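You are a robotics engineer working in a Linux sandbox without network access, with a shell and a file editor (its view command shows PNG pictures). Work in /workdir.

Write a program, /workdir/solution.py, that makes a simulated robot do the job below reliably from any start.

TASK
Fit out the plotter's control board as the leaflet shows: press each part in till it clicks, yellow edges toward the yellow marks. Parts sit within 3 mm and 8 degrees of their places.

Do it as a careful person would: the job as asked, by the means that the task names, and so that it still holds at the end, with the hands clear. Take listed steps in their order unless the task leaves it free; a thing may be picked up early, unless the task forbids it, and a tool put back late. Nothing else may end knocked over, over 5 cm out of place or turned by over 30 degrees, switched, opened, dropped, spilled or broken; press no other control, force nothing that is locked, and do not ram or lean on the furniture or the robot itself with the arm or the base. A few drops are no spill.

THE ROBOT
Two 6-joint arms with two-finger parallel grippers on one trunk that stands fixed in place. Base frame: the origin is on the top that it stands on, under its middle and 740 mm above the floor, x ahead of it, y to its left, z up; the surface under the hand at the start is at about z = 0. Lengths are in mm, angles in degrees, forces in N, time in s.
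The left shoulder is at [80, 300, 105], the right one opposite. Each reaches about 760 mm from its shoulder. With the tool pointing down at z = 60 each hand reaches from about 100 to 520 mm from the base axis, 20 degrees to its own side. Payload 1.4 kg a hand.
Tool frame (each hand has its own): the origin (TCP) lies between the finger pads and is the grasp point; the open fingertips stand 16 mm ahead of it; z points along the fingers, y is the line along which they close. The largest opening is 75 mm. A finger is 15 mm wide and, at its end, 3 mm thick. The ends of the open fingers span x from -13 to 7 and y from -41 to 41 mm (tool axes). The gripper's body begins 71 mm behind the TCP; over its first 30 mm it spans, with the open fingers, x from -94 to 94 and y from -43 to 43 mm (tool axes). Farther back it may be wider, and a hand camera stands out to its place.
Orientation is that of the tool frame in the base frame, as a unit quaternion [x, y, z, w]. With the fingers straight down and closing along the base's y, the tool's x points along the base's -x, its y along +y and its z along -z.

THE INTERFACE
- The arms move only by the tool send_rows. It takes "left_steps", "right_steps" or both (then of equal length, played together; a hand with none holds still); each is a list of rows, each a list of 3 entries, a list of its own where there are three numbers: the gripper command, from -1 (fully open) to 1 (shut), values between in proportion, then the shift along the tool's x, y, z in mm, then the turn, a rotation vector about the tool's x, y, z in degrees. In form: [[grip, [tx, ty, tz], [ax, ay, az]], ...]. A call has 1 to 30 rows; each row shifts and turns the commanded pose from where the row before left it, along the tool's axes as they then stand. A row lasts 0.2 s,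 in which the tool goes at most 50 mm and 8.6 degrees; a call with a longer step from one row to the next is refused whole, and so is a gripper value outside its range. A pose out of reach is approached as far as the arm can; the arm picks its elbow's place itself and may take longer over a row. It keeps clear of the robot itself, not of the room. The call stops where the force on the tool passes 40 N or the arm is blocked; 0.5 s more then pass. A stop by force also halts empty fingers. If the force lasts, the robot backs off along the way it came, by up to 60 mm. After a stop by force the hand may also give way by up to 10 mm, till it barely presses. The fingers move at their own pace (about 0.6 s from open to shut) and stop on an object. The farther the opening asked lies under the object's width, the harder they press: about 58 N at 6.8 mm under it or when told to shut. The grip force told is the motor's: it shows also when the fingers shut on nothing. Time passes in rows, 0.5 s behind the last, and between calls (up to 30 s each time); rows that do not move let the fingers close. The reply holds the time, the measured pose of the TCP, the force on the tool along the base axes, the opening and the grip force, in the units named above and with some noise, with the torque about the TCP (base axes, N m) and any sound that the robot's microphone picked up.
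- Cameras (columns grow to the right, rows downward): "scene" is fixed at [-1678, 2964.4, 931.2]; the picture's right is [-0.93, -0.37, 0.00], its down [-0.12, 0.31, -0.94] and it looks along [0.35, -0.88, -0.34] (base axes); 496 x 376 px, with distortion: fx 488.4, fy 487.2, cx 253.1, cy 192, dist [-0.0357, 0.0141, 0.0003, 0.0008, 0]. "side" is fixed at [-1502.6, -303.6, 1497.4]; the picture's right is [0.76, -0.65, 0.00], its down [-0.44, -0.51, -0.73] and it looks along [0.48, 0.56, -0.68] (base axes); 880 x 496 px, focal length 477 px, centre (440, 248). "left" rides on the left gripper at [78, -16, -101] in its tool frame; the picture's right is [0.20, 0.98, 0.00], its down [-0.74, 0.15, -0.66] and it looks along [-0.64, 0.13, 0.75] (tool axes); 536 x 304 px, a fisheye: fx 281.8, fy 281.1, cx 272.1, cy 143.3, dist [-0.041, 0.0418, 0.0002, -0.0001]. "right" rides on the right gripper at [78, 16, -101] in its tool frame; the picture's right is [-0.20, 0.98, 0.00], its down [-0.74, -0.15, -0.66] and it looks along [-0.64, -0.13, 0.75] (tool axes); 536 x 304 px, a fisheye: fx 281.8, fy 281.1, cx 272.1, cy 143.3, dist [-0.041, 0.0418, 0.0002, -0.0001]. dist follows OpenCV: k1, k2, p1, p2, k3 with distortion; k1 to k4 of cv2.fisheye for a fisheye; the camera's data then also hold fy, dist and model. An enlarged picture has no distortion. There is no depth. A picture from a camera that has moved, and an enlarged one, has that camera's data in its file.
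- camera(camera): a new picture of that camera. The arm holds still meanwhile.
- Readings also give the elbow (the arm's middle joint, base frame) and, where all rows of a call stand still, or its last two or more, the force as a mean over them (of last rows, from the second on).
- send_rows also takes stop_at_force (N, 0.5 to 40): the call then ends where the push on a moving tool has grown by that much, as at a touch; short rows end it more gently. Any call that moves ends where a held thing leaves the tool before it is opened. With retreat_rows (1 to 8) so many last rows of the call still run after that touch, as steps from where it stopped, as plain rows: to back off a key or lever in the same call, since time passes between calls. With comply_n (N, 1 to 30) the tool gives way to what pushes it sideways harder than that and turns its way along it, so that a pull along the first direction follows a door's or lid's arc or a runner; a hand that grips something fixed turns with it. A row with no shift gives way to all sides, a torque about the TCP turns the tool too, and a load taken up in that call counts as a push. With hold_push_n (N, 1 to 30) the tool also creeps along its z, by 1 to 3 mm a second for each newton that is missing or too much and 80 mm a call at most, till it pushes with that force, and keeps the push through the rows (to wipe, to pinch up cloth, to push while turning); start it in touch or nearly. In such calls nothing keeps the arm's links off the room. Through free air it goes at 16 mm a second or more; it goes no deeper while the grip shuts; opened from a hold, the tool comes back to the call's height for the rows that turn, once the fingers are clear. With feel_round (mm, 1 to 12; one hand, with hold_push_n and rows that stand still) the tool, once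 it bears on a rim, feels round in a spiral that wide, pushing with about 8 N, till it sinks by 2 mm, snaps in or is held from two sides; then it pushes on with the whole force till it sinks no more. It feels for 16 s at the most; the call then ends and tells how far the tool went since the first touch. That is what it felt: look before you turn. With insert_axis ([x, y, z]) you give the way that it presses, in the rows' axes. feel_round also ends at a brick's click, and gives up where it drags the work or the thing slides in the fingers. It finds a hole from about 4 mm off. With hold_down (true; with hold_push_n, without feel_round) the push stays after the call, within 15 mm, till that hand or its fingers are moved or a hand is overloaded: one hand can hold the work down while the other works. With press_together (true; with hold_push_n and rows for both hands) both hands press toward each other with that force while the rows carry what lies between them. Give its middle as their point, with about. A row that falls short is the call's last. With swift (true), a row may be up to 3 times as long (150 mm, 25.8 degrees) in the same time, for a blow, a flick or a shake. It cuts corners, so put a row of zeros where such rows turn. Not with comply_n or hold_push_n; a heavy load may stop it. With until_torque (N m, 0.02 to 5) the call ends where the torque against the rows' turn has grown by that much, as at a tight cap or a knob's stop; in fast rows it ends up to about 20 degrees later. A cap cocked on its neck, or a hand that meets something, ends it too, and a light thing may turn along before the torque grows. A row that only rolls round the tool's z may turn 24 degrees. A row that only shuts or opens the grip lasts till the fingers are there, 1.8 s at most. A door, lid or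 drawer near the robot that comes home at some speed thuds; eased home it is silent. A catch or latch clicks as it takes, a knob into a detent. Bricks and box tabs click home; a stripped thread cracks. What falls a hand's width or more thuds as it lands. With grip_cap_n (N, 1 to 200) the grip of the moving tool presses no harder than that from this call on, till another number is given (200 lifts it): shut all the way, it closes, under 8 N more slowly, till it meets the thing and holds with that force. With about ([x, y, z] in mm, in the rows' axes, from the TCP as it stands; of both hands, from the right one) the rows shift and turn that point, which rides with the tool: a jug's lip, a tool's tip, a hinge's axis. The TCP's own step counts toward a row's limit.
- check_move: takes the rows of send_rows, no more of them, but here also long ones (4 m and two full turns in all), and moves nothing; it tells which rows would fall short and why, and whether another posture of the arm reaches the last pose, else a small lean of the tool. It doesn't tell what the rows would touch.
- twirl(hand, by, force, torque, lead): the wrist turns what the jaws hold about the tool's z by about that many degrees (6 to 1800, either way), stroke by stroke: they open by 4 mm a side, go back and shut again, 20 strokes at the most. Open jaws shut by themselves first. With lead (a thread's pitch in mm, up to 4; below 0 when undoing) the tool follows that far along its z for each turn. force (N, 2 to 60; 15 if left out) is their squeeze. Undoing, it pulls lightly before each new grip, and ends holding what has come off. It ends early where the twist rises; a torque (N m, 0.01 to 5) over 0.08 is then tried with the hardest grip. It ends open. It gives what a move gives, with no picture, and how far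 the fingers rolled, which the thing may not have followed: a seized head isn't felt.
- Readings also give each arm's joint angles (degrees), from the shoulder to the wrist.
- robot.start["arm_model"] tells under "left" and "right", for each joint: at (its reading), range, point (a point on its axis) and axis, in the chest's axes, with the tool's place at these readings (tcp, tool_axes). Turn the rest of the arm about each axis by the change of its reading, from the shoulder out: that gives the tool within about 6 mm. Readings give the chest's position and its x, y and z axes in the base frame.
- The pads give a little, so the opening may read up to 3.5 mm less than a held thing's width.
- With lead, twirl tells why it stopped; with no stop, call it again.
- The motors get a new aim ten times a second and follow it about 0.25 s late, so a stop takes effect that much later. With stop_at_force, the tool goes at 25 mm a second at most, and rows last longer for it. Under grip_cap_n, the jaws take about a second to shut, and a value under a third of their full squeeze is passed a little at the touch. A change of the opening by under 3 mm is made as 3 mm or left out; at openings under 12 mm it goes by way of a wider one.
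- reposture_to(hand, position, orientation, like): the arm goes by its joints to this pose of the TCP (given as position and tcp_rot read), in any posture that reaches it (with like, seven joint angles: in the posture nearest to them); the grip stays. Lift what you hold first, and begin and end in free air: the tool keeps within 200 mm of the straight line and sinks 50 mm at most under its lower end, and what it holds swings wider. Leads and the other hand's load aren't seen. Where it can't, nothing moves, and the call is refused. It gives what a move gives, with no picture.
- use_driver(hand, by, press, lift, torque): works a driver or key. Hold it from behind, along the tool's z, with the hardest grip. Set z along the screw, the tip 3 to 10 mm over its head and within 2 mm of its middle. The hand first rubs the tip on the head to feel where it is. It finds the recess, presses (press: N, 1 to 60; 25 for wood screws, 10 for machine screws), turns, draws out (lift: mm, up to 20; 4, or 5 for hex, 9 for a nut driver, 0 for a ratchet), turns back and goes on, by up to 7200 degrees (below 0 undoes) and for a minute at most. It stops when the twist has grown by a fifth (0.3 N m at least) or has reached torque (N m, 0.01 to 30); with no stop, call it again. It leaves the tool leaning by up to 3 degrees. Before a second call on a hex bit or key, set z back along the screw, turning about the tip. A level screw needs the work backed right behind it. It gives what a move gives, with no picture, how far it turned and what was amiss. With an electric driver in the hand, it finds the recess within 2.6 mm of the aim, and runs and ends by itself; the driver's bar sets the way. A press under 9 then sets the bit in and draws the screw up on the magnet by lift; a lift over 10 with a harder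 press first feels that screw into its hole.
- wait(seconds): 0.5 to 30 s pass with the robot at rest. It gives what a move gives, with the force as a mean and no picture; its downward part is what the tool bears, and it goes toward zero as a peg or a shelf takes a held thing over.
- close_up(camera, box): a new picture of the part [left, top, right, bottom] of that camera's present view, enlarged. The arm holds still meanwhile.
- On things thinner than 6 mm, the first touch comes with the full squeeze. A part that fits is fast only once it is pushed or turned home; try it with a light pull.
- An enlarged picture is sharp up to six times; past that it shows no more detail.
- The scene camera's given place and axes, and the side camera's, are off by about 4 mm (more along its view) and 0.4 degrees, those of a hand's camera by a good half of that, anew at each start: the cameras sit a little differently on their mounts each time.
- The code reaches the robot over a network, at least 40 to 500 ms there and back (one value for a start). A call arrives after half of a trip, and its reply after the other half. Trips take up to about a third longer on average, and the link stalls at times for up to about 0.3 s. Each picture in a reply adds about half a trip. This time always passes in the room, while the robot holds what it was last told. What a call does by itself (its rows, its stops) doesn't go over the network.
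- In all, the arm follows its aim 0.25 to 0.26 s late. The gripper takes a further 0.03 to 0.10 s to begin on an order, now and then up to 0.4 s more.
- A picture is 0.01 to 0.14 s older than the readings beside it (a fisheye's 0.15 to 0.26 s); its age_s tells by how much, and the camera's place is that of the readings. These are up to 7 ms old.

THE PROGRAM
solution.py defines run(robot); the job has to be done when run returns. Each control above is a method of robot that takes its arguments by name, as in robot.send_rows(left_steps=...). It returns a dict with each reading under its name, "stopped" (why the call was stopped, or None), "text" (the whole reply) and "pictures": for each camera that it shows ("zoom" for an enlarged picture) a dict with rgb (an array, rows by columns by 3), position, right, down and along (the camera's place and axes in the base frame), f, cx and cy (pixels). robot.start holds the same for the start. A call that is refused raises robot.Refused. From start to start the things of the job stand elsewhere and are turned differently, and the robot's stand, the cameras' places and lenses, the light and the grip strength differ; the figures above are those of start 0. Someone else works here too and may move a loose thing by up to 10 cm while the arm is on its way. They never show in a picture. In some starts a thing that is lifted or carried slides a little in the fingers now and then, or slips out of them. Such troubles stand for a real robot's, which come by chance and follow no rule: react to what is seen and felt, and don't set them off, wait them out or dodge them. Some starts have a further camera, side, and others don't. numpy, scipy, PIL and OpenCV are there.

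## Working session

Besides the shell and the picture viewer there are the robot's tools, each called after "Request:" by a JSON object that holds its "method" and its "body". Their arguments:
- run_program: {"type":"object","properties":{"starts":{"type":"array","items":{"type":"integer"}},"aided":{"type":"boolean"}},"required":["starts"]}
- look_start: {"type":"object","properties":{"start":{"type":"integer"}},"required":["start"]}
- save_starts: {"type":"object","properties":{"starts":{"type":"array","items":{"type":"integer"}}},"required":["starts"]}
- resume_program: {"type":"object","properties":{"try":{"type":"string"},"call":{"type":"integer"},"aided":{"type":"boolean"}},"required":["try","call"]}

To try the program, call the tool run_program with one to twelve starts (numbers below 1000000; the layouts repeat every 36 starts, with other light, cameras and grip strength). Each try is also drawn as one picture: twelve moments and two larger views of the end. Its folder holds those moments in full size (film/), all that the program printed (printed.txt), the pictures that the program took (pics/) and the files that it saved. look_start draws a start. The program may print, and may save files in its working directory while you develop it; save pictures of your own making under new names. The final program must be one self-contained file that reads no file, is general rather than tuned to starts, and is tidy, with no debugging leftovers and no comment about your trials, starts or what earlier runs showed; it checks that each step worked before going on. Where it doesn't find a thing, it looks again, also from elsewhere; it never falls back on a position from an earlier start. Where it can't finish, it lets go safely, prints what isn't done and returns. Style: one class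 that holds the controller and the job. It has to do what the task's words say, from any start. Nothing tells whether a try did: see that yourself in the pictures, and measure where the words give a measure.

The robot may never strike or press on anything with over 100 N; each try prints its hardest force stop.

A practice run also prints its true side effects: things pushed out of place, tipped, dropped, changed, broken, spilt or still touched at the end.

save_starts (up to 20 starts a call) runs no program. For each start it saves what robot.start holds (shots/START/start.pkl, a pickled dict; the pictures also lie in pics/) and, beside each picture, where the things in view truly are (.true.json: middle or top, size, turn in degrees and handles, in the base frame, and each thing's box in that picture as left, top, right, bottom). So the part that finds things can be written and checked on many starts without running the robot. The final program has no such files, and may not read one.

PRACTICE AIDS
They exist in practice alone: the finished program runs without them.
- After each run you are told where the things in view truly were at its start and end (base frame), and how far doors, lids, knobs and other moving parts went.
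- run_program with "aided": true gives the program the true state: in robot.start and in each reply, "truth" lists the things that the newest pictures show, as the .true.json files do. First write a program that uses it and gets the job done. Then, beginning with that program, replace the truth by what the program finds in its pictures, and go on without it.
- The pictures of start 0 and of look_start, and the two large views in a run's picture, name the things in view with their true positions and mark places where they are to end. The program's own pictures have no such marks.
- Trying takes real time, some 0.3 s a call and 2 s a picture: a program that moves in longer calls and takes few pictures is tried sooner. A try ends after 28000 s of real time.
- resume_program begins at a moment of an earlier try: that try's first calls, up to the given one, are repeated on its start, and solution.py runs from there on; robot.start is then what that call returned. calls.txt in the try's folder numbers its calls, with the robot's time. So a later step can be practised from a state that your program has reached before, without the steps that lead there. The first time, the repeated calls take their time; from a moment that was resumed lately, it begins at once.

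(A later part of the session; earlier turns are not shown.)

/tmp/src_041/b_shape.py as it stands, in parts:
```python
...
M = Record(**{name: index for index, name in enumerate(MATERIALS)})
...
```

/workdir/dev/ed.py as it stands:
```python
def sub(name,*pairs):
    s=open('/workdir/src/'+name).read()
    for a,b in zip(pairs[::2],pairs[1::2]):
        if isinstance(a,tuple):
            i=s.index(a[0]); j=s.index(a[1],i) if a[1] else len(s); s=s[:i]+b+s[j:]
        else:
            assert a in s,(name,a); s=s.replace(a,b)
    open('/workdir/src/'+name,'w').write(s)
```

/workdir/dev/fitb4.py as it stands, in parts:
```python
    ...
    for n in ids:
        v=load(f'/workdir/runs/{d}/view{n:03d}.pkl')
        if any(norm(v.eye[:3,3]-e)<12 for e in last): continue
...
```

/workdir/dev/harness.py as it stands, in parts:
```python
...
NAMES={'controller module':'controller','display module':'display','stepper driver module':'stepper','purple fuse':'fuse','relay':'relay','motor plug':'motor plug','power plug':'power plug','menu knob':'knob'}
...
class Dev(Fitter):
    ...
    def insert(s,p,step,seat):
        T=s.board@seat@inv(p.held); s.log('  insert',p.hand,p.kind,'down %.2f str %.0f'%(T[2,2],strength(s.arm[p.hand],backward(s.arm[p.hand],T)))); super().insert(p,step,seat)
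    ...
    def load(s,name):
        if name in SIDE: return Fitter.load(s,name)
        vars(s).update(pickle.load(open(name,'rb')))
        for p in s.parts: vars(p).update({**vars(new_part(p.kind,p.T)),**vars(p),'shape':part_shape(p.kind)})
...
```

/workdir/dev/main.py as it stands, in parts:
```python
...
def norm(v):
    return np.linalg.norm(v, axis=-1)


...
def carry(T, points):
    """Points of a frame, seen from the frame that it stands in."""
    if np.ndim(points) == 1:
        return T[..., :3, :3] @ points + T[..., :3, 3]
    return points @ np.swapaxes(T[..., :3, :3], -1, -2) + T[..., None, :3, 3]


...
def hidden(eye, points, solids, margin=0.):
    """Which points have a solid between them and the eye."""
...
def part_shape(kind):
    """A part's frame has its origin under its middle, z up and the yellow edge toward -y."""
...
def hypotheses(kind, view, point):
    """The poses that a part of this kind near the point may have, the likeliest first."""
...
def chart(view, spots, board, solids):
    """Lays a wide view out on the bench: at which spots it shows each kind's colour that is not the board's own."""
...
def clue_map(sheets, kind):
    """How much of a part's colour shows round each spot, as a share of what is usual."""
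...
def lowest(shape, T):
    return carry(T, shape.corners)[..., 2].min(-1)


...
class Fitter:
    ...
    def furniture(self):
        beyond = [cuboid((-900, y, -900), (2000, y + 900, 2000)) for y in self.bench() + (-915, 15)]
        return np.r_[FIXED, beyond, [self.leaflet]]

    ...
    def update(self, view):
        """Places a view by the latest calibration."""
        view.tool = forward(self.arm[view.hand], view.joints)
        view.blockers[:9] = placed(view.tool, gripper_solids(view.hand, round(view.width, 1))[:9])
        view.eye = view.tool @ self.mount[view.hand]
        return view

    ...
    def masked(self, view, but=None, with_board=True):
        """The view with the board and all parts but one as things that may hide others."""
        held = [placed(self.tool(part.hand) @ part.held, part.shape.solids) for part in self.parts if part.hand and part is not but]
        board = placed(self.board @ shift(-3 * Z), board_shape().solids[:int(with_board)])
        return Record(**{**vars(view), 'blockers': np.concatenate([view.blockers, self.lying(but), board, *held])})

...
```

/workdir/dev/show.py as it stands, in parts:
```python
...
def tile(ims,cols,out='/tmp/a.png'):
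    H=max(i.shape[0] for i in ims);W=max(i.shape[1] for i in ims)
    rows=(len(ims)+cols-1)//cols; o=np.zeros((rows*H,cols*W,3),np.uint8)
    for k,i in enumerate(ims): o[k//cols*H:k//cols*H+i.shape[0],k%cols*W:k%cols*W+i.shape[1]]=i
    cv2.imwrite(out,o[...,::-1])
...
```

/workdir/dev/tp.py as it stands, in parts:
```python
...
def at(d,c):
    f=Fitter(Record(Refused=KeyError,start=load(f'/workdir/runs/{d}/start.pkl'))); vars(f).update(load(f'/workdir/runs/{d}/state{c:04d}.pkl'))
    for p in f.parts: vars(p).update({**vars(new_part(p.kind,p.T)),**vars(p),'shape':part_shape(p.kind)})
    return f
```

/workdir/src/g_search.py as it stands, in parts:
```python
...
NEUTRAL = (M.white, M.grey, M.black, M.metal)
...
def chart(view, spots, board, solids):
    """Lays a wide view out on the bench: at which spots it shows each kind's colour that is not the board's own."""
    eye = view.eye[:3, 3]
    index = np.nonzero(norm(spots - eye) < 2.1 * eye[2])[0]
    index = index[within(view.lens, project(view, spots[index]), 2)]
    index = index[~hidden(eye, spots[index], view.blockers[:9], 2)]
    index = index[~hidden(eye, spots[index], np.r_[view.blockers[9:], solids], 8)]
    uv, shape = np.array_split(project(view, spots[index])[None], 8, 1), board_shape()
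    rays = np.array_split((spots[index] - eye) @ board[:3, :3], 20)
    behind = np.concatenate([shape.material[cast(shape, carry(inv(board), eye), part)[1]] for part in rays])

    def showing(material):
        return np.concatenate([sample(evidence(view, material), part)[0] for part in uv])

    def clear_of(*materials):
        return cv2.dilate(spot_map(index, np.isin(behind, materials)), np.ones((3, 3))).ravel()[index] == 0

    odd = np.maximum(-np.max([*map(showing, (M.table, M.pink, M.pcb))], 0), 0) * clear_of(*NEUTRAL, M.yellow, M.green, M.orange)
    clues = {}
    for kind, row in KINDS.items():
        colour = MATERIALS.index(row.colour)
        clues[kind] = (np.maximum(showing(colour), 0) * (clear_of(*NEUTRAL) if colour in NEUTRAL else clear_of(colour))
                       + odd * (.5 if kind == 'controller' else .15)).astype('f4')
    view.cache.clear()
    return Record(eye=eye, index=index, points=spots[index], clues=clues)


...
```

```bash
cd /workdir; cat src/c_view.py src/d_seeing.py; cat dev/tp.py dev/full.py dev/dv.py /tmp/t3.py
```

```text
# ---------------------------------------------------------------- pictures

WIDTH, HEIGHT = 536, 304


def camera_pose(picture):
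    axes = np.array([picture['right'], picture['down'], picture['along']]).T
    return pose(Rotation.from_matrix(axes).as_matrix(), picture['position'])


def lens_of(picture):
    return Record(focal=np.array([picture['f'], picture.get('fy', picture['f'])]), bend=picture.get('dist'),
                  centre=np.array([picture['cx'], picture['cy']]) - .5, size=np.array(picture['rgb'].shape[1::-1]))


def pixels(lens, points):
    """Where points given in the camera's frame fall in the picture."""
    if lens.bend is None:
        return lens.focal * points[..., :2] / np.maximum(points[..., 2:], 1) + lens.centre
    out = norm(points[..., :2]) + 1e-9
    angle = np.arctan2(out, points[..., 2])
    bent = angle * (1 + angle ** 2 * np.polyval(lens.bend[::-1], angle ** 2))
    return lens.focal * (bent / out)[..., None] * points[..., :2] + lens.centre


def project(view, points):
    return pixels(view.lens, carry(inv(view.eye), points))


def within(lens, uv, border=0):
    return ((uv >= border) & (uv <= lens.size - 1 - border)).all(-1)


def sample(image, uv):
    """The picture's values at pixels given as rows by columns by 2."""
    uv = uv.astype('f4')
    return cv2.remap(image, uv[..., 0], uv[..., 1], cv2.INTER_LINEAR, borderMode=cv2.BORDER_REPLICATE)
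# ---------------------------------------------------------------- colours and edges

BENCH = np.array([100., 132, 156])


def bench_colour(pictures):
    """The usual colour of the blue bench top in some pictures of one camera."""
    rgb = np.concatenate([picture[::3, ::3].reshape(-1, 3) for picture in pictures]).astype(float)
    red, green, blue = rgb.T
    return np.median(rgb[(blue > 1.25 * red) & (green > 1.1 * red) & (blue > green) & (green > 70)], 0)


def tones(rgb):
    red, green, blue = np.moveaxis(rgb + 8, -1, 0)
    total = red + green + blue
    return np.stack([np.log(total / 3), (red - blue) / total, (2 * green - red - blue) / total], -1)


@lru_cache(None)
def colour_table():
    """For each colour and material, how far the colour speaks for that material (-1 to 1)."""
    tone = tones(grid(*[(np.arange(64) + .5) ** 2 / 64 ** 2 * 290] * 3))
    density = []
    for look in LOOKS.values():
        spread = np.zeros((3, 3))
        spread[np.tril_indices(3)] = look[4:]
        distance = (((tone - look[1:4]) @ np.linalg.inv(spread).T) ** 2).sum(1)
        density.append((1 + distance / 12) ** -7.5 / np.diag(spread).prod())
    density, common = np.array(density, 'f4').T, np.array([look[0] for look in LOOKS.values()], 'f4')
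    others = (density @ common)[:, None] - density * common + .5
    return np.c_[(density - others) / (density + others), np.zeros((len(tone), 3), 'f4')].T.copy()


def evidence(view, material, blur=0.):
    """A map of how far each pixel speaks for a material."""
    if 'colour' not in view.cache:
        level = np.minimum(np.sqrt(cv2.GaussianBlur(view.rgb * view.gain.astype('f4'), (0, 0), .7) / 290) * 64, 63).astype(int)
        view.cache['colour'] = level @ (4096, 64, 1)
    if (material, blur) not in view.cache:
        sharp = colour_table()[material][view.cache['colour']]
        view.cache[material, blur] = cv2.GaussianBlur(sharp, (0, 0), blur) if blur else sharp
    return view.cache[material, blur]


def contrast(view, blur):
    """The picture in channels whose steps count alike as edges."""
    if blur not in view.cache:
        mix = np.float32([[.4, .5, .1], [1.4, -1.4, 0], [.7, .7, -1.4]])
        view.cache[blur] = cv2.GaussianBlur(np.sqrt(view.rgb.astype('f4') + 6) @ mix.T, (0, 0), blur)
    return view.cache[blur]


def shows(view, points, border=3, margin=.7):
    """Which points lie in the picture with nothing of the robot or other known things before them."""
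    local = carry(inv(view.eye), points)
    seen = (local[:, 2] > 20) & within(view.lens, pixels(view.lens, local), border)
    seen[seen] = ~hidden(view.eye[:3, 3], points[seen], view.blockers, margin)
    return seen


def find_edges(view, points, tangents, reach):
    """For points on expected edges: the offset in pixels to the nearest clear edge, its weight,
    and how the offset changes as the point moves."""
    uv = project(view, points)
    along = unit(project(view, points + .1 * tangents) - uv)
    normal, step = along[:, ::-1] * (-1, 1), max(.7, reach / 8)
    offsets = np.arange(-14, 15) * step
    line, image = uv[:, None] + offsets[:, None] * normal[:, None], contrast(view, 1. if step < 1.5 else 2.)
    profile = sum(sample(image, line + s * (2 * step + 1) * along[:, None]) for s in (-1, 0, 1)) / 3
    slope = norm(profile[:, 2:] - profile[:, :-2]) / (2 * step) ** .5
    before, here, after = slope[:, :-2], slope[:, 1:-1], slope[:, 2:]
    offsets = offsets[2:-2] + step * np.clip((after - before) / (4 * here - 2 * after - 2 * before + 1e-6), -.5, .5)
    strength = ((here >= before) & (here > after)) * here ** 2 / (here ** 2 + .35 ** 2)
    best = np.arange(len(uv)), (strength * np.exp(-.5 * (offsets / reach) ** 2)).argmax(1)
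    rate = ((project(view, points[:, None] + .1 * np.eye(3)) - uv[:, None]) * normal[:, None]).sum(2) / .1
    return offsets[best], strength[best], rate


def seen_outline(shape, T, view):
    if hasattr(shape, 'lines'):
        return shape.lines
    return outline(shape, carry(inv(T), view.eye[:3, 3]), lambda points: shows(view, carry(T, points)))


def belief(T, shift_error, turn_error):
    """A pose with the inverse covariance of its error, as a nudge about the shape's centre."""
    return Record(T=T, weight=np.diag(np.r_[np.ones(3) * shift_error, np.ones(3) * turn_error] ** -2.), fit=0., count=0)


def loosened(known, shift_error, turn_error):
    spread = np.linalg.inv(known.weight) + np.linalg.inv(belief(known.T, shift_error, turn_error).weight)
    return Record(**{**vars(known), 'weight': np.linalg.inv(spread)})


def refine(shape, views, prior, start=None, reaches=(16, 10, 6, 4, 3, 2)):
    """Fits a shape's pose to the edges in some views. The result's fit is the share of edges that were found."""
    T = prior.T if start is None else start
    for reach in reaches:
        rows = []
        for view in views:
            lines = seen_outline(shape, T, view)
            if len(lines.index) > 5:
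                points = carry(T, lines.point)
                offset, strength, rate = find_edges(view, points, lines.tangent @ T[:3, :3].T, reach)
                turning = np.radians(np.cross(points - carry(T, shape.centre), rate))
                rows.append(np.c_[offset, strength, np.where(lines.inner == lines.outer, .4, 1), rate, turning])
        if not rows:
            return Record(T=T, weight=prior.weight, fit=0., count=0)
        rows = np.concatenate(rows)
        (offset, strength, trust), J = rows[:, :3].T, rows[:, 3:]
        drift, step = difference(prior.T, T, shape.centre), np.zeros(6)
        for _ in range(5):
            w = strength * trust / (1 + ((offset - J @ step) / (.4 * reach)) ** 2) ** 2 / reach ** 2
            weight = (J.T * w) @ J + prior.weight
            step = np.linalg.solve(weight, (J.T * w) @ offset + prior.weight @ drift)
        T = nudge(T, step, shape.centre)
    fit = np.average(strength * np.exp(-.5 * ((offset - J @ step) / np.maximum(1.5, .2 * norm(J[:, :3]))) ** 2), weights=trust)
    return Record(T=T, weight=weight, fit=float(fit), count=len(offset))


def edge_field(view, blur):
    """The edges at each pixel, as the cosine and sine of twice the angle across them."""
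    if 'edges' not in view.cache:
        dx, dy = (cv2.Sobel(contrast(view, 1.), -1, *order) / 8 for order in ((1, 0), (0, 1)))
        view.cache['edges'] = np.dstack([dx * dx - dy * dy, 2 * dx * dy]).reshape(*dx.shape[:2], 2, 3).sum(3)
        view.cache['edges'] /= (dx * dx + dy * dy).sum(2, keepdims=True) + .04
    return cv2.GaussianBlur(view.cache['edges'], (0, 0), blur)


def hunt(shape, view, prior, size=1500, keep=3):
    """Like refine, for a pose that may be so far off that the nearest edges are the wrong ones."""
    lines, random = seen_outline(shape, prior.T, view), np.random.default_rng(0)
    if len(lines.index) < 20:
        return refine(shape, [view], prior)
    pick = random.permutation(len(lines.index))[:220]
    points, tangents = carry(prior.T, lines.point[pick]), lines.tangent[pick] @ prior.T[:3, :3].T
    uv = project(view, points)
    rate = np.stack([project(view, carry(nudge(prior.T, .1 * step, shape.centre), lines.point[pick])) - uv for step in np.eye(6)]) / .1
    along = unit(project(view, points + .1 * tangents) - uv)
    trust = np.where(lines.inner == lines.outer, .4, 1)[pick]
    wanted = np.c_[along[:, 1] ** 2 - along[:, 0] ** 2, -2 * along.prod(1)] * (trust / trust.sum())[:, None]
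    across = (rate * along[:, ::-1] * (-1, 1)).sum(2)
    metric = across @ across.T / len(pick)
    steps = random.normal(size=(2 * size, 6)) @ np.linalg.cholesky(np.linalg.inv(prior.weight)).T
    for blur in (6, 5, 4, 3, 2.2, 1.5):
        field = sample(edge_field(view, blur), uv.astype('f4') + np.tensordot(steps.astype('f4'), rate.astype('f4'), 1))
        score = field.reshape(len(steps), -1) @ wanted.ravel() - .004 * (steps @ prior.weight * steps).sum(1)
        best = []
        for step in steps[np.argsort(-score)[:200]]:
            if len(best) < 10 and all((step - other) @ metric @ (step - other) > 20 for other in best):
                best.append(step)
        noise = random.normal(size=(size, 6)) @ np.linalg.cholesky(np.linalg.inv(8 * metric / blur ** 2 + prior.weight)).T
        steps = np.r_[best, np.array(best)[(len(best) * random.random(size) ** 1.5).astype(int)] + noise]
    return max((refine(shape, [view], prior, nudge(prior.T, step, shape.centre), (5, 3, 2, 2)) for step in best[:keep]),
               key=lambda found: found.fit)


def merged(shape, known, found, view):
    """Weighs a pose fitted in one view, whose distance is its weakest side, against what was known."""
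    sight = np.r_[carry(found.T, shape.centre) - view.eye[:3, 3], 0, 0, 0]
    spread = np.linalg.inv(found.weight) + .01 ** 2 * np.outer(sight, sight) + np.diag(np.repeat([.15, .6], 3) ** 2)
    weight = np.linalg.inv(spread) + known.weight
    step = np.linalg.solve(weight, known.weight @ difference(known.T, found.T, shape.centre))
    return nudge(found.T, step, shape.centre), weight


def swarm(points, materials, signs, views, T, spreads, random, about=np.zeros(3), size=1500, rounds=7):
    """Searches round T for the pose at which tinted points fall on their colours."""
    mean, spread, best = np.zeros(6), np.diag(np.square(spreads)), None
    for _ in range(rounds):
        steps = mean + random.normal(size=(size, 6)) @ np.linalg.cholesky(spread + 1e-6 * np.eye(6)).T
        poses = pose(position=carry(T, about) + steps[:, :3]) @ spin(steps[:, 3:]) @ pose(T[:3, :3]) @ shift(-about)
        score = np.zeros(size)
        for view in views:
            uv = pixels(view.lens, carry(inv(view.eye) @ poses, points).astype('f4'))
            seen = in_sight(view, uv)
            for material in np.unique(materials):
                pick = materials == material
                score += (sample(evidence(view, material, 1.5), uv[:, pick]) * seen[:, pick]) @ signs[pick]
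        elite = steps[np.argsort(-score)[:size // 30]]
        if best is None or score.max() > best[0]:
            best = score.max(), poses[score.argmax()]
        mean, spread = elite[:10].mean(0), 1.2 * np.cov(elite.T)
    return best[1], best[0] / np.abs(signs).sum()


def in_sight(view, uv):
    """1 at the pixels that lie in the picture and are not filled by the hand's own fingers, else 0."""
    if 'clear' not in view.cache:
        view.cache['clear'] = np.pad(np.ones(view.lens.size[::-1] - 2, 'f4'), 1)
        for a, s in itertools.product(range(len(FINGER) - 1), (1, -1)):
            corners = finger_corners(view.width, FINGER[a:a + 2]) * (1, s, 1)
            hull = cv2.convexHull(project(view, carry(view.tool, corners)).clip(-5000, 5000).astype('i4'))
            cv2.fillConvexPoly(view.cache['clear'], hull, 0)
    return sample(view.cache['clear'], uv)
from dv import *
up=lambda T:T[2,:3]
from harness import NAMES
def state(n):
    st=load(glob.glob(f'/workdir/runs/03[23]_start{n}/start.pkl')[0] if glob.glob(f'/workdir/runs/03[23]_start{n}/start.pkl') else sorted(glob.glob(f'/workdir/runs/02[4-9]_start{n}/start.pkl'))[-1])
    f=Fitter(Record(start=st,Refused=KeyError)); vars(f).update(load(f'/workdir/dev/states/{n}.pkl'))
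    for p in f.parts: vars(p).update({**vars(new_part(p.kind,p.T)),**vars(p),'shape':part_shape(p.kind)})
    return f
if __name__=='__main__':
  print({k:len(grasps(k).cost) for k in KINDS})
  for n in map(int,sys.argv[1:]):
    f=state(n); out=[]; t=time.time(); f.parts_=list(f.parts)
    for step,(kind,x,y) in enumerate(STEPS):
        goals=f.board@seats_of(kind,x,y); ch=[p for p in f.loose() if p.kind==kind]
        if not ch: out.append(f'{kind[:4]}:none'); continue
        rel=f.relays(ch[0],goals); (c,h,w),p=min(((f.pickup(p,goals,rel),p) for p in ch),key=lambda a:a[0][0])
        out.append(f'{kind[:4]}:{c:.0f}'+(str(middle(p).round().astype(int).tolist())+'%.1f'%p.T[2,2] if c>80 else '')); p.T=goals[0]; p.step=step
    print(n,' '.join(out),'%.0fs'%(time.time()-t),flush=True)
def at(d,c):
    f=Fitter(Record(Refused=KeyError,start=load(f'/workdir/runs/{d}/start.pkl'))); vars(f).update(load(f'/workdir/runs/{d}/state{c:04d}.pkl'))
    for p in f.parts: vars(p).update({**vars(new_part(p.kind,p.T)),**vars(p),'shape':part_shape(p.kind)})
    return f
import sys; sys.path.insert(0,'/workdir/dev')
from dv import *
ims=[]; d=None
for i in sys.argv[3:]:
    if ':' in i: d,i=i.split(':'); fits=stream(f'/workdir/runs/{d}/fits.pkl')
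    i=int(i); v=load(f'/workdir/runs/{d}/view{i:03d}.pkl'); it=[(SH(k),T) for n,k,T,_ in fits if n==i and np.isfinite(T).all()]
    v.rgb=(255*(v.rgb/255)**float(os.environ.get('G',.7))).astype('u1')
    ims.append(draw(v,[] if os.environ.get('RAW') else it[-1:],float(sys.argv[2]),f'{d[-2:]}:{i}',.7))
    if it and os.environ.get('REL'): print(i,(inv(it[-1][1])@v.tool)[:3].T.ravel())
tile(ims,int(sys.argv[1]))
import os
os.environ['OMP_NUM_THREADS']='1'
import sys,time,glob,pickle,json
from main import *
from show import tile,load as load_
def load(f):
    v=load_(f)
    if hasattr(v,'rgb') and v.rgb.ndim<3: v.rgb=cv2.imdecode(v.rgb,1)
    return v
def stream(f):
    f=open(f,'rb'); out=[]
    while True:
        try: out.append(pickle.load(f))
        except EOFError: return out
def SH(k): return board_shape() if k=='board' else part_shape(k)
cv2.setNumThreads(1)
np.set_printoptions(suppress=True,precision=2,linewidth=170)
def views(d,gain=True):
    V=[load(f) for f in sorted(glob.glob(f'/workdir/runs/{d}/view*.pkl'))]
    for h in SIDE:
        if V and not hasattr(V[0],'gain'): g=BENCH/bench_colour([v.rgb for v in V if v.hand==h])
        else: continue
        for v in V:
            if v.hand==h: v.gain_=g
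    for v in V:
        if hasattr(v,'gain_'): v.gain=v.gain_
    return V
def draw(v,items,scale=1.,label=None,r=1.):
    im=cv2.resize(v.rgb,None,fx=scale,fy=scale,interpolation=cv2.INTER_CUBIC if scale>=1 else cv2.INTER_AREA)
    for sh,T in items:
        o=seen_outline(sh,T,v)
        for u in (project(v,carry(T,o.point))+.5)*scale-.5: cv2.circle(im,tuple((u*16).astype(int).tolist()),int(16*r),(255,0,255),-1,cv2.LINE_AA,4)
    im=np.ascontiguousarray(im[::-1,::-1])
    if label is not None: cv2.putText(im,str(label),(3,16),0,.5,(255,255,0),1,cv2.LINE_AA)
    return im
def views16(d):
    V=views(d)
    for v in V:
        v.eye=shift(0,0,6)@v.eye; v.tool=shift(0,0,6)@v.tool; v.blockers=placed(shift(0,0,6),v.blockers)
    return V
D16=[os.path.basename(os.path.dirname(f)) for f in sorted(glob.glob('/workdir/runs/016_*/final.pkl'))]
def restore(d,name):
    st=load(f'/workdir/runs/{d}/start.pkl'); f=Fitter(Record(start=st)); vars(f).update(load(f'/workdir/runs/{d}/{name}'))
    for p in f.parts: p.shape=part_shape(p.kind)
    return f
import sys; sys.path.insert(0,'/workdir/dev')
from tp import *
f=at('041_start7',584) if os.path.exists('/workdir/runs/041_start7/state0584.pkl') else at('041_start7',586)
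p=[p for p in f.loose() if p.kind=='stepper'][0]; print(middle(p),up(p.T))
ways=grasps(p.kind); solids=f.things(p); T=f.grounded(p)
h='left'; arm=f.arm[h]; tools=T@ways.tool
k=np.nonzero((tools[:,2,2]<-.3)&(abs(tools[:,2,1])<.5))[0]
J=backward(arm,np.array([tools[k],shift(0,0,60)@tools[k]])); r=slack(arm,J).min(0); print(len(k),(r>1.5).sum())
k=k[r>1.5]; J=J[:,r>1.5]
sp=room(h,tools[k],ways.width[k]+5,solids); print((sp>.3).sum()); k=k[sp>.3]; J=J[:,sp>.3]
own=own_room(J).min(0); pts=np.r_[finger_points(30)[::7],body_points(h)]
g=[gap(carry(forward(arm,J),pts),FIXED[i:i+1]).min((0,2)) for i in range(5)]
limb=gap(arm_points(arm,J)[...,4:,:],f.furniture()).min((0,2))-40
tot=np.min([own,*g,limb],0)
for i in np.argsort(-tot)[:8]: print('down %.2f own %.0f'%(tools[k[i],2,2],own[i]),np.array(g)[:,i].round(),'limb %.0f'%limb[i],J[0,i].round())
print('---')
arm0=arm_model('left')
for i in np.argsort(-tot)[:6]:
    upper,_,wrist,tool=links(arm0,J[0,i]); m=carry(tool,HAND_BALLS[:,:3])[:,None]
    a=norm(m-BODY_BALLS[:,:3])-BODY_BALLS[:,3]-HAND_BALLS[:,3:]; b=norm(m-carry(upper,ARM_BALLS[:,:3]))-ARM_BALLS[:,3]-HAND_BALLS[:,3:]
    print(np.unravel_index(a.argmin(),a.shape),a.min().round(),b.min().round(),(norm(carry(inv(arm0.base)@wrist,74*X)[:2])-50).round(),tool[:3,3].round())
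```

```bash
cd /workdir; grep -n -E "examine|study|overlook|search" runs/042_start9/log.txt | cut -c1-210 | sed -n '1,200p' | grep -E "display|search" | head -50; python3 - <<'E'
import sys; sys.path.insert(0,'/workdir/dev')
from tp import *
import glob
print(sorted(os.path.basename(f) for f in glob.glob('/workdir/runs/042_start9/state*.pkl'))[:12])
st=load('/workdir/runs/042_start9/start.pkl')
for t in st['truth']: print({k:v for k,v in t.items() if k in('name','centre','tilt','yaw','size')})
E
```

```text
2:[58 c37 v15] search ()
9:[91 c51 v22] examine [ 506. -297.   12.] ['display', 'relay'] best 1.27 NONE d[ 2 11  4] tilt 0 yaw 10.0
20:[149 c77 v36] examine [ 332. -390.   22.] ['display', 'relay'] best 0.77 relay [ 334 -389   20] up[-0.9  0.2  0.2] low 8.2 y0.0 | d[-4 -2  4] tilt 101 yaw -112.0
25:[178 c91 v43] examine [ 332. -390.   22.] ['display', 'relay'] best 0.76 relay [ 332 -390   17] up[ 1.   0.  -0.2] low 5.7 y1.0 | d[-6 -3  1] tilt 101 yaw -112.0
32:[219 c107 v50] examine [ 524. -309.   12.] ['display'] best 0.97 display [ 534 -295   31] up[ 0.2  0.9 -0.5] low 14.3 y1.0 | d[30 13 23] tilt 0 yaw 10.0
33:[223 c109 v51]   study ok display [ 537 -282   28] up[-0.4  0.8 -0.4] low 7.8 y2.5 | d[33 26 20] tilt 0 yaw 10.0
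37:[236 c117 v54] searched; missing {} holders [0, 1]
59:[331 c179 v64] search (array([ 541.6, -313.1,   27.9]),)
67:[356 c195 v72] examine [ 50. -15.  12.] ['display'] best 0.00 NONE d[-454  293    4] tilt 0 yaw 10.0
69:[371 c200 v74] examine [ 50. -15.  12.] ['display'] best 0.63 NONE d[-454  293    4] tilt 0 yaw 10.0
71:[382 c205 v76] examine [ 344. -243.   30.] ['display'] best 0.52 NONE d[-160   65   22] tilt 0 yaw 10.0
72:[387 c207 v77] examine [ 524. -309.   12.] ['display'] best 0.94 display [ 535 -293   21] up[-0.6  0.4 -0.7] low 0.0 y1.0 | d[31 15 13] tilt 0 yaw 10.0
73:[391 c209 v78]   study ok display [ 538 -279   19] up[-0.3  0.7 -0.6] low 0.4 y2.5 | d[34 29 11] tilt 0 yaw 10.0
74:[391 c209 v78] searched; missing {} holders [0, 1]
79:[398 c212 v79] search (array([ 538.3, -279.2,   18.6]),)
87:[424 c228 v87] examine [ 524. -309.   12.] ['display'] best 0.67 NONE d[20 -1  4] tilt 0 yaw 10.0
90:[449 c236 v90] examine [ 170. -489.   12.] ['display'] best -0.11 NONE d[-334 -181    4] tilt 0 yaw 10.0
92:[457 c240 v92] examine [ 524. -309.   12.] ['display'] best 0.92 display [ 525 -296   17] up[-0.1  0.7  0.7] low 1.9 y1.0 | d[21 12  9] tilt 0 yaw 10.0
93:[470 c246 v95]   study ok display [ 545 -274   14] up[-0.8  0.5 -0.3] low -9.4 y2.5 | d[41 34  6] tilt 0 yaw 10.0
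94:[470 c246 v95] searched; missing {} holders [0, 1]
107:[509 c266 v97] search (array([ 545. , -272.2,   12.8]),)
112:[531 c277 v102] examine [ 290. -153.   30.] ['display'] best 0.28 NONE d[-214  155   22] tilt 0 yaw 10.0
114:[540 c281 v104] examine [ 53. -15.  12.] ['display'] best 0.00 NONE d[-451  293    4] tilt 0 yaw 10.0
116:[550 c285 v106] examine [ 269. -150.   30.] ['display'] best 0.75 NONE d[-235  158   22] tilt 0 yaw 10.0
118:[558 c289 v108] examine [ 296. -225.   30.] ['display'] best 0.43 NONE d[-208   83   22] tilt 0 yaw 10.0
119:[567 c292 v109] examine [ 290. -153.   30.] ['display'] best 0.98 NONE d[-214  155   22] tilt 0 yaw 10.0
120:[567 c293 v110] examine [ 278. -216.   30.] ['display'] best 0.54 NONE d[-226   92   22] tilt 0 yaw 10.0
121:[573 c295 v111] examine [ 269. -150.   30.] ['display'] best 0.28 NONE d[-235  158   22] tilt 0 yaw 10.0
123:[586 c300 v113] examine [ 524. -309.   12.] ['display'] best 1.24 NONE d[20 -1  4] tilt 0 yaw 10.0
125:[594 c304 v115] examine [ 50. -15.  12.] ['display'] best 0.48 NONE d[-454  293    4] tilt 0 yaw 10.0
126:[599 c306 v116] examine [ 50. -36.  12.] ['display'] best 0.39 NONE d[-454  272    4] tilt 0 yaw 10.0
127:[602 c308 v117] examine [ 17. -57.  12.] ['display'] best 0.55 NONE d[-487  251    4] tilt 0 yaw 10.0
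128:[607 c310 v118] examine [ 344. -231.   30.] ['display'] best 0.33 NONE d[-160   77   22] tilt 0 yaw 10.0
129:[616 c313 v119] examine [50.  6. 12.] ['display'] best 0.00 NONE d[-454  314    4] tilt 0 yaw 10.0
130:[622 c315 v120] examine [542.  66.  12.] ['display'] best 0.87 display [544  58  19] up[-0.4  0.5 -0.7] low -0.2 y1.0 | d[ 40 366  11] tilt 0 yaw 10.0
131:[642 c322 v123]   study ok display [549  61  10] up[ 0.3  1.  -0.1] low -9.4 y2.5 | d[ 45 369   2] tilt 0 yaw 10.0
132:[642 c322 v123] searched; missing {} holders [0, 1]
138:[662 c329 v125] search (array([546.1,  61.3,   5.1]),)
147:[706 c350 v134] examine [ 524. -309.   12.] ['display'] best 0.92 display [ 530 -306   24] up[-0.1  0.7 -0.7] low 9.6 y1.0 | d[26  2 16] tilt 0 yaw 10.0
148:[716 c354 v136]   study ok display [ 551 -284   18] up[-0.2  1.  -0.2] low 0.3 y2.5 | d[47 24 10] tilt 0 yaw 10.0
149:[716 c354 v136] searched; missing {} holders [0, 1]
191:[878 c462 v152] search (array([451.5, -76.2,  11.4]),)
195:[890 c469 v155] searched; missing {} holders [0, 1]
227:[1026 c574 v171] search (array([368.6, -46.4,  12.5]),)
236:[1079 c595 v179] searched; missing {} holders [0, 1]
243:[1110 c615 v181] search (array([368.9, -45.3,  12.2]),)
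248:[1137 c627 v185] searched; missing {} holders [0, 1]
255:[1163 c646 v187] search (array([368.8, -39.4,  11.1]),)
260:[1191 c657 v191] searched; missing {} holders [0, 1]
294:[1336 c760 v208] search (array([162.7, -56. ,   4.3]),)
['state0117.pkl', 'state0135.pkl', 'state0157.pkl', 'state0209.pkl', 'state0246.pkl', 'state0249.pkl', 'state0251.pkl', 'state0322.pkl', 'state0354.pkl', 'state0357.pkl', 'state0359.pkl', 'state0361.pkl']
{'name': 'display module', 'centre': [504.0, -308.0, 8.0], 'size': [38.0, 29.0, 16.0], 'yaw': 10.0, 'tilt': 0}
{'name': 'stepper driver module', 'centre': [374.0, -47.0, 12.0], 'size': [15.0, 21.0, 25.0], 'yaw': -6.0, 'tilt': 97}
{'name': 'stepper driver module', 'centre': [458.0, -77.0, 13.0], 'size': [15.0, 21.0, 25.0], 'yaw': -136.0, 'tilt': 180}
{'name': 'stepper driver module', 'centre': [434.0, 95.0, 13.0], 'size': [15.0, 21.0, 25.0], 'yaw': -121.0, 'tilt': 180}
{'name': 'purple fuse', 'centre': [396.0, 6.0, 2.0], 'size': [19.0, 5.0, 20.0], 'yaw': -1.0, 'tilt': 87}
{'name': 'relay', 'centre': [338.0, -387.0, 16.0], 'size': [16.0, 22.0, 32.0], 'yaw': -112.0, 'tilt': 101}
{'name': 'motor plug', 'centre': [452.0, -428.0, 7.0], 'size': [22.0, 13.0, 24.0], 'yaw': -120.0, 'tilt': 90}
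{'name': 'motor plug', 'centre': [302.0, -355.0, 12.0], 'size': [22.0, 13.0, 24.0], 'yaw': 147.0, 'tilt': 90}
{'name': 'motor plug', 'centre': [399.0, -304.0, 8.0], 'size': [22.0, 13.0, 24.0], 'yaw': -12.0, 'tilt': 96}
{'name': 'power plug', 'centre': [481.0, -180.0, 6.0], 'size': [13.0, 13.0, 24.0], 'yaw': -153.0, 'tilt': 90}
{'name': 'menu knob', 'centre': [174.0, -489.0, 9.0], 'size': [19.0, 19.0, 18.0], 'yaw': 10.0, 'tilt': 0}
{'name': 'parts holder', 'centre': [300.0, -407.0, 8.0], 'size': [176.0, 120.0, 15.0], 'yaw': -97.0, 'tilt': 0}
{'name': 'parts holder', 'centre': [315.0, 100.0, 8.0], 'size': [176.0, 120.0, 15.0], 'yaw': -90.0, 'tilt': 0}
{'name': 'leaflet', 'centre': [644.0, -116.0, 133.0], 'size': [420.0, 193.0, 265.0], 'yaw': -92.0, 'tilt': 0}
```

```bash
cd /workdir; python3 dev/full.py 4 .6 042_start9:22 50 51 113 77 92 120 123; python3 - <<'E'
import sys; sys.path.insert(0,'/workdir/dev')
from tp import *
f=at('042_start9',117)
print(f.leaflet)
for n in (22,50,113):
    v=f.masked(load(f'/workdir/runs/042_start9/view{n:03d}.pkl'))
    v.blockers=load(f'/workdir/runs/042_start9/view{n:03d}.pkl').blockers
    for h in hypotheses('display',v,v.target):
        c=carry(h.T,part_shape('display').centre)
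        print(n,c.round(),h.T[2,:3],'low %.1f'%lowest(part_shape('display'),h.T),'fit %.2f score %.2f'%(h.fit,h.score),h.count,hidden(v.eye[:3,3],c[None],f.furniture(),-4), gap(carry(h.T,part_shape('display').corners),f.leaflet[None]).min())
E
```

```text
[[  -0.    -1.    -0.  -309. ]
 [   0.5   -0.     0.9 -553.3]
 [  -0.9    0.     0.5  487.2]
 [   0.     1.     0.  -121. ]
 [  -0.5    0.    -0.9  246.3]
 [   0.9   -0.    -0.5 -621.2]
 [  -0.    -1.    -0.  -309. ]
 [   0.5   -0.     0.9 -553.3]
 [  -0.9    0.     0.5  487.2]
 [   0.     1.     0.  -121. ]
 [  -0.5    0.    -0.9  246.3]
 [   0.9   -0.    -0.5 -621.2]]
22 [ 499. -307.    8.] [ 0. -0.  1.] low -0.2 fit 0.88 score 1.29 493 [False] 17.536743
22 [ 499. -307.    8.] [ 0. -0.  1.] low -0.3 fit 0.88 score 1.29 493 [False] 17.529602
22 [ 499. -307.    8.] [ 0. -0.  1.] low -0.2 fit 0.88 score 1.29 493 [False] 17.567505
22 [ 499. -307.    8.] [ 0. -0.  1.] low -0.2 fit 0.88 score 1.29 493 [False] 17.54306
22 [ 499. -307.    9.] [-0.  0.  1.] low -0.2 fit 0.71 score 0.85 547 [False] 17.818756
22 [ 500. -307.   10.] [-0.  0.  1.] low 1.0 fit 0.68 score 0.83 504 [False] 18.054657
22 [ 498. -307.   14.] [-0.6  0.   0.8] low 0.9 fit 0.49 score 0.79 443 [False] 18.588135
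22 [ 502. -307.   14.] [0.2 0.3 0.9] low 1.4 fit 0.41 score 0.63 550 [False] 16.69635
50 [ 534. -297.   30.] [ 0.2  0.9 -0.5] low 12.7 fit 0.65 score 0.96 358 [False] -0.9334717
50 [ 534. -297.   31.] [ 0.2  0.9 -0.5] low 14.1 fit 0.64 score 0.95 302 [False] 0.19000244
50 [ 531. -297.   15.] [-0.1  0.9  0.5] low -0.7 fit 0.63 score 0.71 240 [False] -3.1810608
50 [ 530. -298.   17.] [0.6 0.6 0.5] low -4.0 fit 0.59 score 0.68 233 [False] -7.4963074
50 [ 533. -295.   31.] [-0.2 -0.9 -0.5] low 14.2 fit 0.50 score 0.62 401 [False] 0.34750366
50 [ 530. -297.   17.] [ 0.6 -0.6  0.5] low -4.5 fit 0.47 score 0.46 344 [False] -7.832367
50 [ 528. -295.   19.] [-0.9 -0.   0.5] low 2.0 fit 0.44 score 0.42 345 [False] -3.8847961
50 [ 511. -316.    2.] [ 0.9 -0.3  0.3] low -19.4 fit 0.31 score 0.00 503 [False] 8.438995
113 [ 510. -305.   16.] [0.8 0.2 0.5] low -2.2 fit 0.40 score 0.52 438 [False] 21.706116
113 [ 510. -304.   16.] [0.9 0.2 0.5] low -3.4 fit 0.40 score 0.49 455 [False] 21.356476
113 [ 505. -311.   14.] [ 1.   0.1 -0.3] low -5.8 fit 0.60 score 0.44 215 [False] 13.726929
113 [ 510. -304.   16.] [-0.8 -0.2  0.5] low -3.2 fit 0.40 score 0.32 475 [False] 21.26184
113 [ 509. -310.   15.] [-0.6 -0.7 -0.3] low -7.7 fit 0.43 score 0.32 230 [False] 9.65686
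113 [ 509. -304.   17.] [-0.7 -0.4  0.6] low -2.1 fit 0.26 score 0.26 399 [False] 16.947174
113 [ 515. -320.   11.] [ 0.8 -0.5  0.3] low -12.6 fit 0.35 score 0.25 382 [False] 6.7467957
113 [ 512. -321.   10.] [ 0.5 -0.8  0.3] low -11.4 fit 0.31 score -0.04 300 [False] 3.430725
```

View /tmp/a.png

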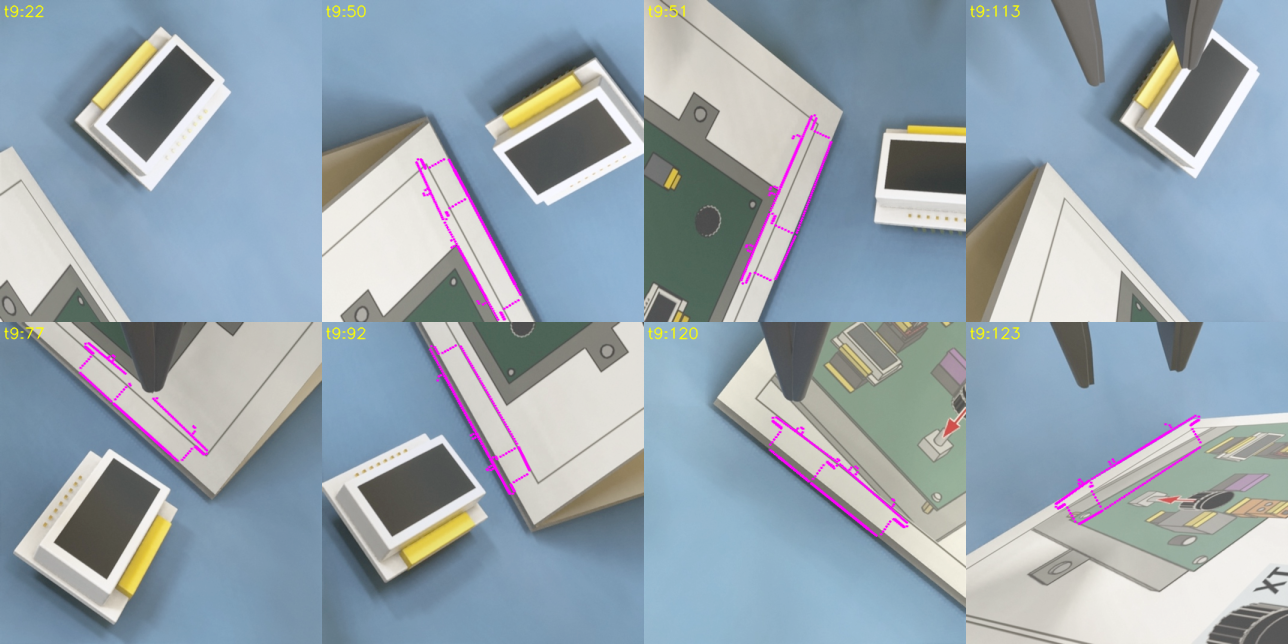

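```bash
cd /workdir; cat > /tmp/t19.py <<'E'
import sys; sys.path.insert(0,'/workdir/dev')
from tp import *
d=sys.argv[1]
c=sorted(int(os.path.basename(f)[5:9]) for f in glob.glob(f'/workdir/runs/{d}/state*.pkl'))[0]
f=at(d,c)
V=[load(f'/workdir/runs/{d}/view{n:03d}.pkl') for n in range(17)]
V=[f.update(v) for v in V if v.tag=='calib' and v.target is not None and norm(v.target-f.board[:3,3])<30]
print(len(V))
spots,chance=f.spots()
S=[chart(v,spots,f.board,np.r_[FIXED[3:],[f.leaflet-(0,0,0,6)]]) for v in V]
st=load(f'/workdir/runs/{d}/start.pkl')
tr=[t for t in st['truth'] if t['name'] in NAMES and (np.abs(carry(inv(f.board),np.array(t['centre']))[:2])<(135,95)).all()]
for t in tr: print(t['name'],t['centre'],t['tilt'])
ims=[]
for kind in KINDS:
    m=clue_map(S,kind); out=[]
    on=(np.abs(carry(inv(f.board),spots)[:,:2])<(150,110)).all(1)
    im=(m*on).reshape(SPOT_ROWS); i0,j0=int((f.board[0,3]+40)/3),int((f.board[1,3]+900)/3)
    ims.append(cv2.resize((np.clip(im[i0-40:i0+40,j0-52:j0+52][::-1,::-1],0,.6)*425).astype('u1'),None,fx=3,fy=3,interpolation=0)[...,None].repeat(3,2))
    m=m*on
    for _ in range(3):
        k=m.argmax(); out.append(f'{spots[k,:2].astype(int)} {m[k]:.2f}'); m[norm(spots[:,:2]-spots[k,:2])<20]=0
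    print(kind,out)
ims+=[cv2.resize(v.rgb[::-1,::-1],(312,240)) for v in V[:4]]
tile(ims,4)
E
python3 /tmp/t19.py 042_start19
```

```text
8
stepper driver module [273.0, 238.0, 23.0] 0
controller ['[233 198] 0.18', '[278 234] 0.12', '[392 282] 0.10']
display ['[230 207] 0.13', '[263  99] 0.11', '[224  78] 0.09']
stepper ['[230 192] 0.12', '[272 228] 0.08', '[239 210] 0.07']
fuse ['[236 198] 0.08', '[275 231] 0.05', '[317  33] 0.03']
relay ['[230 210] 0.19', '[260 102] 0.14', '[224  81] 0.14']
motor plug ['[338 171] 0.11', '[338 216] 0.10', '[338 258] 0.07']
power plug ['[338 114] 0.11', '[236 195] 0.10', '[278 231] 0.06']
knob ['[278 234] 0.18', '[230 204] 0.18', '[317  33] 0.15']
```

View /tmp/a.png

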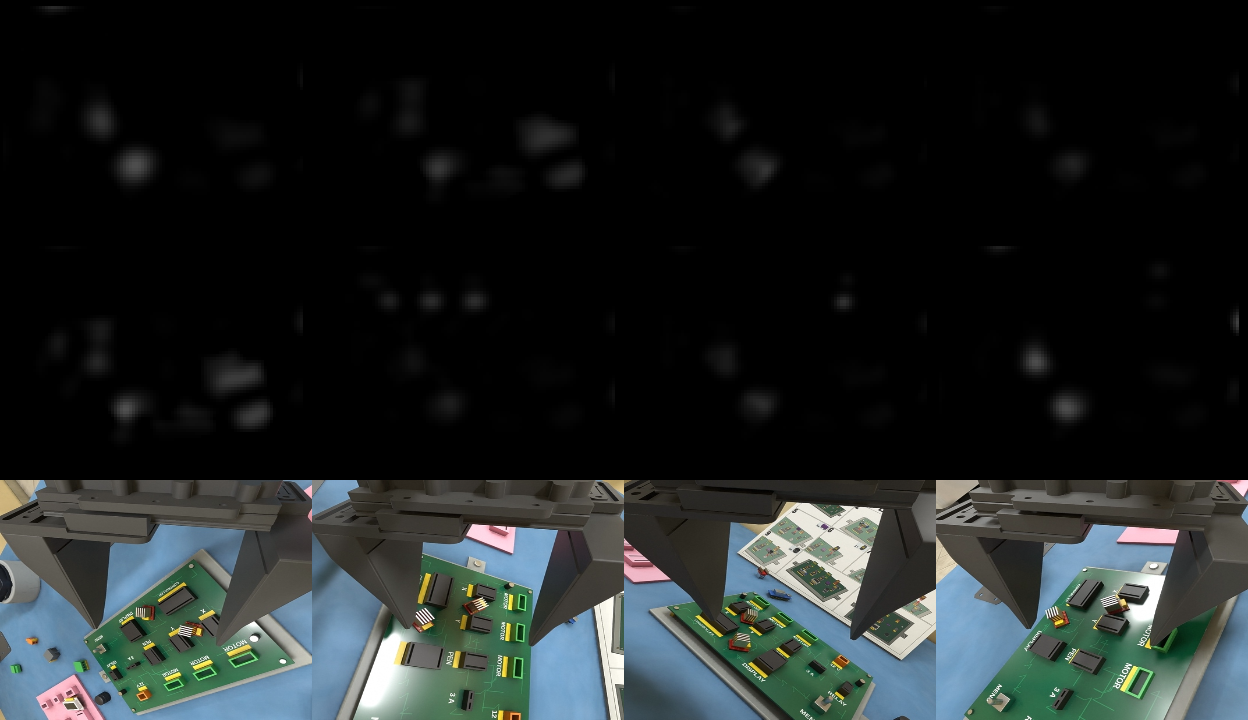

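```bash
cd /workdir; cp -r src /tmp/src_042; cd dev; python3 - <<'E'
from ed import sub
sub('g_search.py',
"""        clues[kind] = (np.maximum(showing(colour), 0) * (clear_of(*NEUTRAL) if colour in NEUTRAL else clear_of(colour))
                       + odd * (.5 if kind == 'controller' else .15)).astype('f4')""",
"""        telling = clear_of(*NEUTRAL) if colour in NEUTRAL else clear_of(colour)
        if colour == M.red:
            telling = clear_of(M.orange) * np.where(behind == M.none, 1, 4)
        clues[kind] = (np.maximum(showing(colour), 0) * telling + odd * (.5 if kind == 'controller' else .15)).astype('f4')""")
E
grep -n "MATERIALS\|^M = \|^M=" ../src/*.py | head; sed -n 1,100p ../src/b_shape.py
```

```text
../src/b_shape.py:8:MATERIALS = [*LOOKS, 'metal', 'pins', 'none']
../src/b_shape.py:9:M = Record(**{name: index for index, name in enumerate(MATERIALS)})
../src/b_shape.py:18:    return MATERIALS.index(material), [span(0, e) if np.isscalar(e) else e for e in (x, y, z)], bevel, axis
../src/g_search.py:113:    image = sample(evidence(view, MATERIALS.index(KINDS[kind].colour)), uv).clip(0) * in_sight(view, uv)
../src/g_search.py:148:        colour = MATERIALS.index(row.colour)
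# ---------------------------------------------------------------- shapes made of blocks

# Looks of each material after white balance on the bench top: how common it is, the mean of
# (log brightness, red minus blue, green excess) and the six entries of the spread's Cholesky factor.
LOOKS = {
#LOOKS
}
MATERIALS = [*LOOKS, 'metal', 'pins', 'none']
M = Record(**{name: index for index, name in enumerate(MATERIALS)})


def span(middle, size):
    return middle - size / 2, middle + size / 2


def block(material, x, y, z, bevel=0., axis=-1):
    """A box, or a cylinder along the given axis; an extent is two ends or a centred size."""
    return MATERIALS.index(material), [span(0, e) if np.isscalar(e) else e for e in (x, y, z)], bevel, axis


CREASE, FLAT, CURVED = range(3)


def block_edges(low, high, bevel, axis, step):
    """Samples of a block's edges: point, tangent, the two faces' normals, rounding and sort."""
    middle, half, axes = (low + high) / 2, (high - low) / 2 - bevel, np.eye(3)
    flat = half.min() + bevel < .03

    def spaced(length):
        count = int(max(length, 0) / step + .5)
        return (np.arange(count) + .5) / max(count, 1) * 2 - 1

    if axis >= 0:
        along, u, v, radius = axes[axis], axes[axis - 1], axes[axis - 2], half[axis - 1]
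        for a in np.pi * spaced(2 * np.pi * radius):
            out = np.cos(a) * u + np.sin(a) * v
            for s in (1,) if flat else (1, -1):
                yield middle + radius * out + s * half * along, np.cross(along, out), s * along, out, bevel, int(flat)
        for a, s in itertools.product(spaced(2 * half[axis]), (1, -1)):
            yield middle + a * half * along, s * along, u, v, radius + bevel, CURVED
        return
    for k, s, t in itertools.product(range(3), (1, -1), (1, -1)):
        if not (flat and (s if half[k - 1] < half[k - 2] else t) < 0):
            u, v = s * axes[k - 1], t * axes[k - 2]
            for a in spaced(2 * half[k] - .6):
                yield middle + half * (u + v) + a * (half[k] - .3) * axes[k], axes[k], u, v, bevel, int(flat)


def make_shape(blocks, step):
    material, extent, bevel, axis = map(np.array, zip(*blocks))
    low, high = extent[..., 0].astype(float), extent[..., 1].astype(float)
    samples = [(*edge, k) for k in range(len(blocks)) if material[k] != M.pins
               for edge in block_edges(low[k], high[k], bevel[k], axis[k], step)]
    edges = Record(**dict(zip(('point', 'tangent', 'u', 'v', 'rounding', 'sort', 'block'), map(np.array, zip(*samples)))))
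    bulky = (high - low).min(1) > .5
    centre = (low.min(0) + high.max(0)) / 2
    return Record(material=np.append(material, M.none), low=low, high=high, axis=axis, edges=edges, centre=centre,
                  radius=norm(high.max(0) - centre), solids=np.array([*map(cuboid, low[bulky], high[bulky])]),
                  corners=np.concatenate([grid(*e) for e in extent[bulky]]))


def cast(shape, eye, rays, skip=None):
    """For each ray: how far along it the shape is met, which block (-1 for none) and which face."""
    rays = np.where(np.abs(rays) < 1e-6, 1e-6, rays).astype('f4')
    low, high = (shape.low - eye).astype('f4'), (shape.high - eye).astype('f4')
    a, b = low.T[:, None] / rays.T[..., None], high.T[:, None] / rays.T[..., None]
    enter, leave = np.minimum(a, b), np.maximum(a, b)
    for k in np.nonzero(shape.axis >= 0)[0]:
        across = [shape.axis[k] - 1, shape.axis[k] - 2]
        (x, y), (dx, dy), radius = (low + high)[k, across] / 2, rays[:, across].T, (high - low)[k, across[0]] / 2
        square = dx * dx + dy * dy
        middle, depth = (dx * x + dy * y) / square, radius ** 2 / square - ((dx * y - dy * x) / square) ** 2
        depth = np.sign(depth) * np.sqrt(np.abs(depth))
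        enter[across, :, k], leave[across, :, k] = middle - depth, middle + depth
    near, each = enter.max(0), np.arange(len(rays))
    near[(near > leave.min(0)) | (near < 0)] = np.inf
    if skip is not None:
        near[each, skip] = np.inf
    first = near.argmin(1)
    return near[each, first], np.where(np.isfinite(near[each, first]), first, -1), enter[:, each, first].argmax(0)


def outline(shape, eye, wanted=None):
    """The edge samples that show from an eye in the shape's frame, with the materials on both sides."""
    e = shape.edges
    toward = unit(eye - e.point)
    a, b = (e.u * toward).sum(1) > 0, (e.v * toward).sum(1) > 0
    out = np.cross(e.tangent, toward)
    shows = (a | b | (e.sort != CREASE)) & (norm(out) > .15)
    out = unit(out) * np.where(e.sort == CURVED, 1, np.sign((out * (e.u + e.v)).sum(1)))[:, None]
    point = e.point + e.rounding[:, None] * np.where((a & b & (e.sort == CREASE))[:, None], (e.u + e.v) * .5 ** .5, out)
    i = np.nonzero(shows if wanted is None else shows & wanted(point))[0]
    i = i[cast(shape, eye, point[i] - eye, e.block[i])[0] > 1 - .25 / norm(point[i] - eye)]
    beyond = .35 + .42 * (e.rounding * (e.sort != CURVED))[i, None]
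    _, inner, inner_face = cast(shape, eye, point[i] - eye - .35 * out[i])
    _, outer, outer_face = cast(shape, eye, point[i] - eye + beyond * out[i])
    inner, outer = shape.material[inner], shape.material[outer]
    keep = ((inner != outer) | (inner_face != outer_face)) & (inner != M.pins) & (outer != M.pins)
    i = i[keep]
    return Record(index=i, point=point[i], tangent=e.tangent[i], out=out[i], inner=inner[keep], outer=outer[keep])
```

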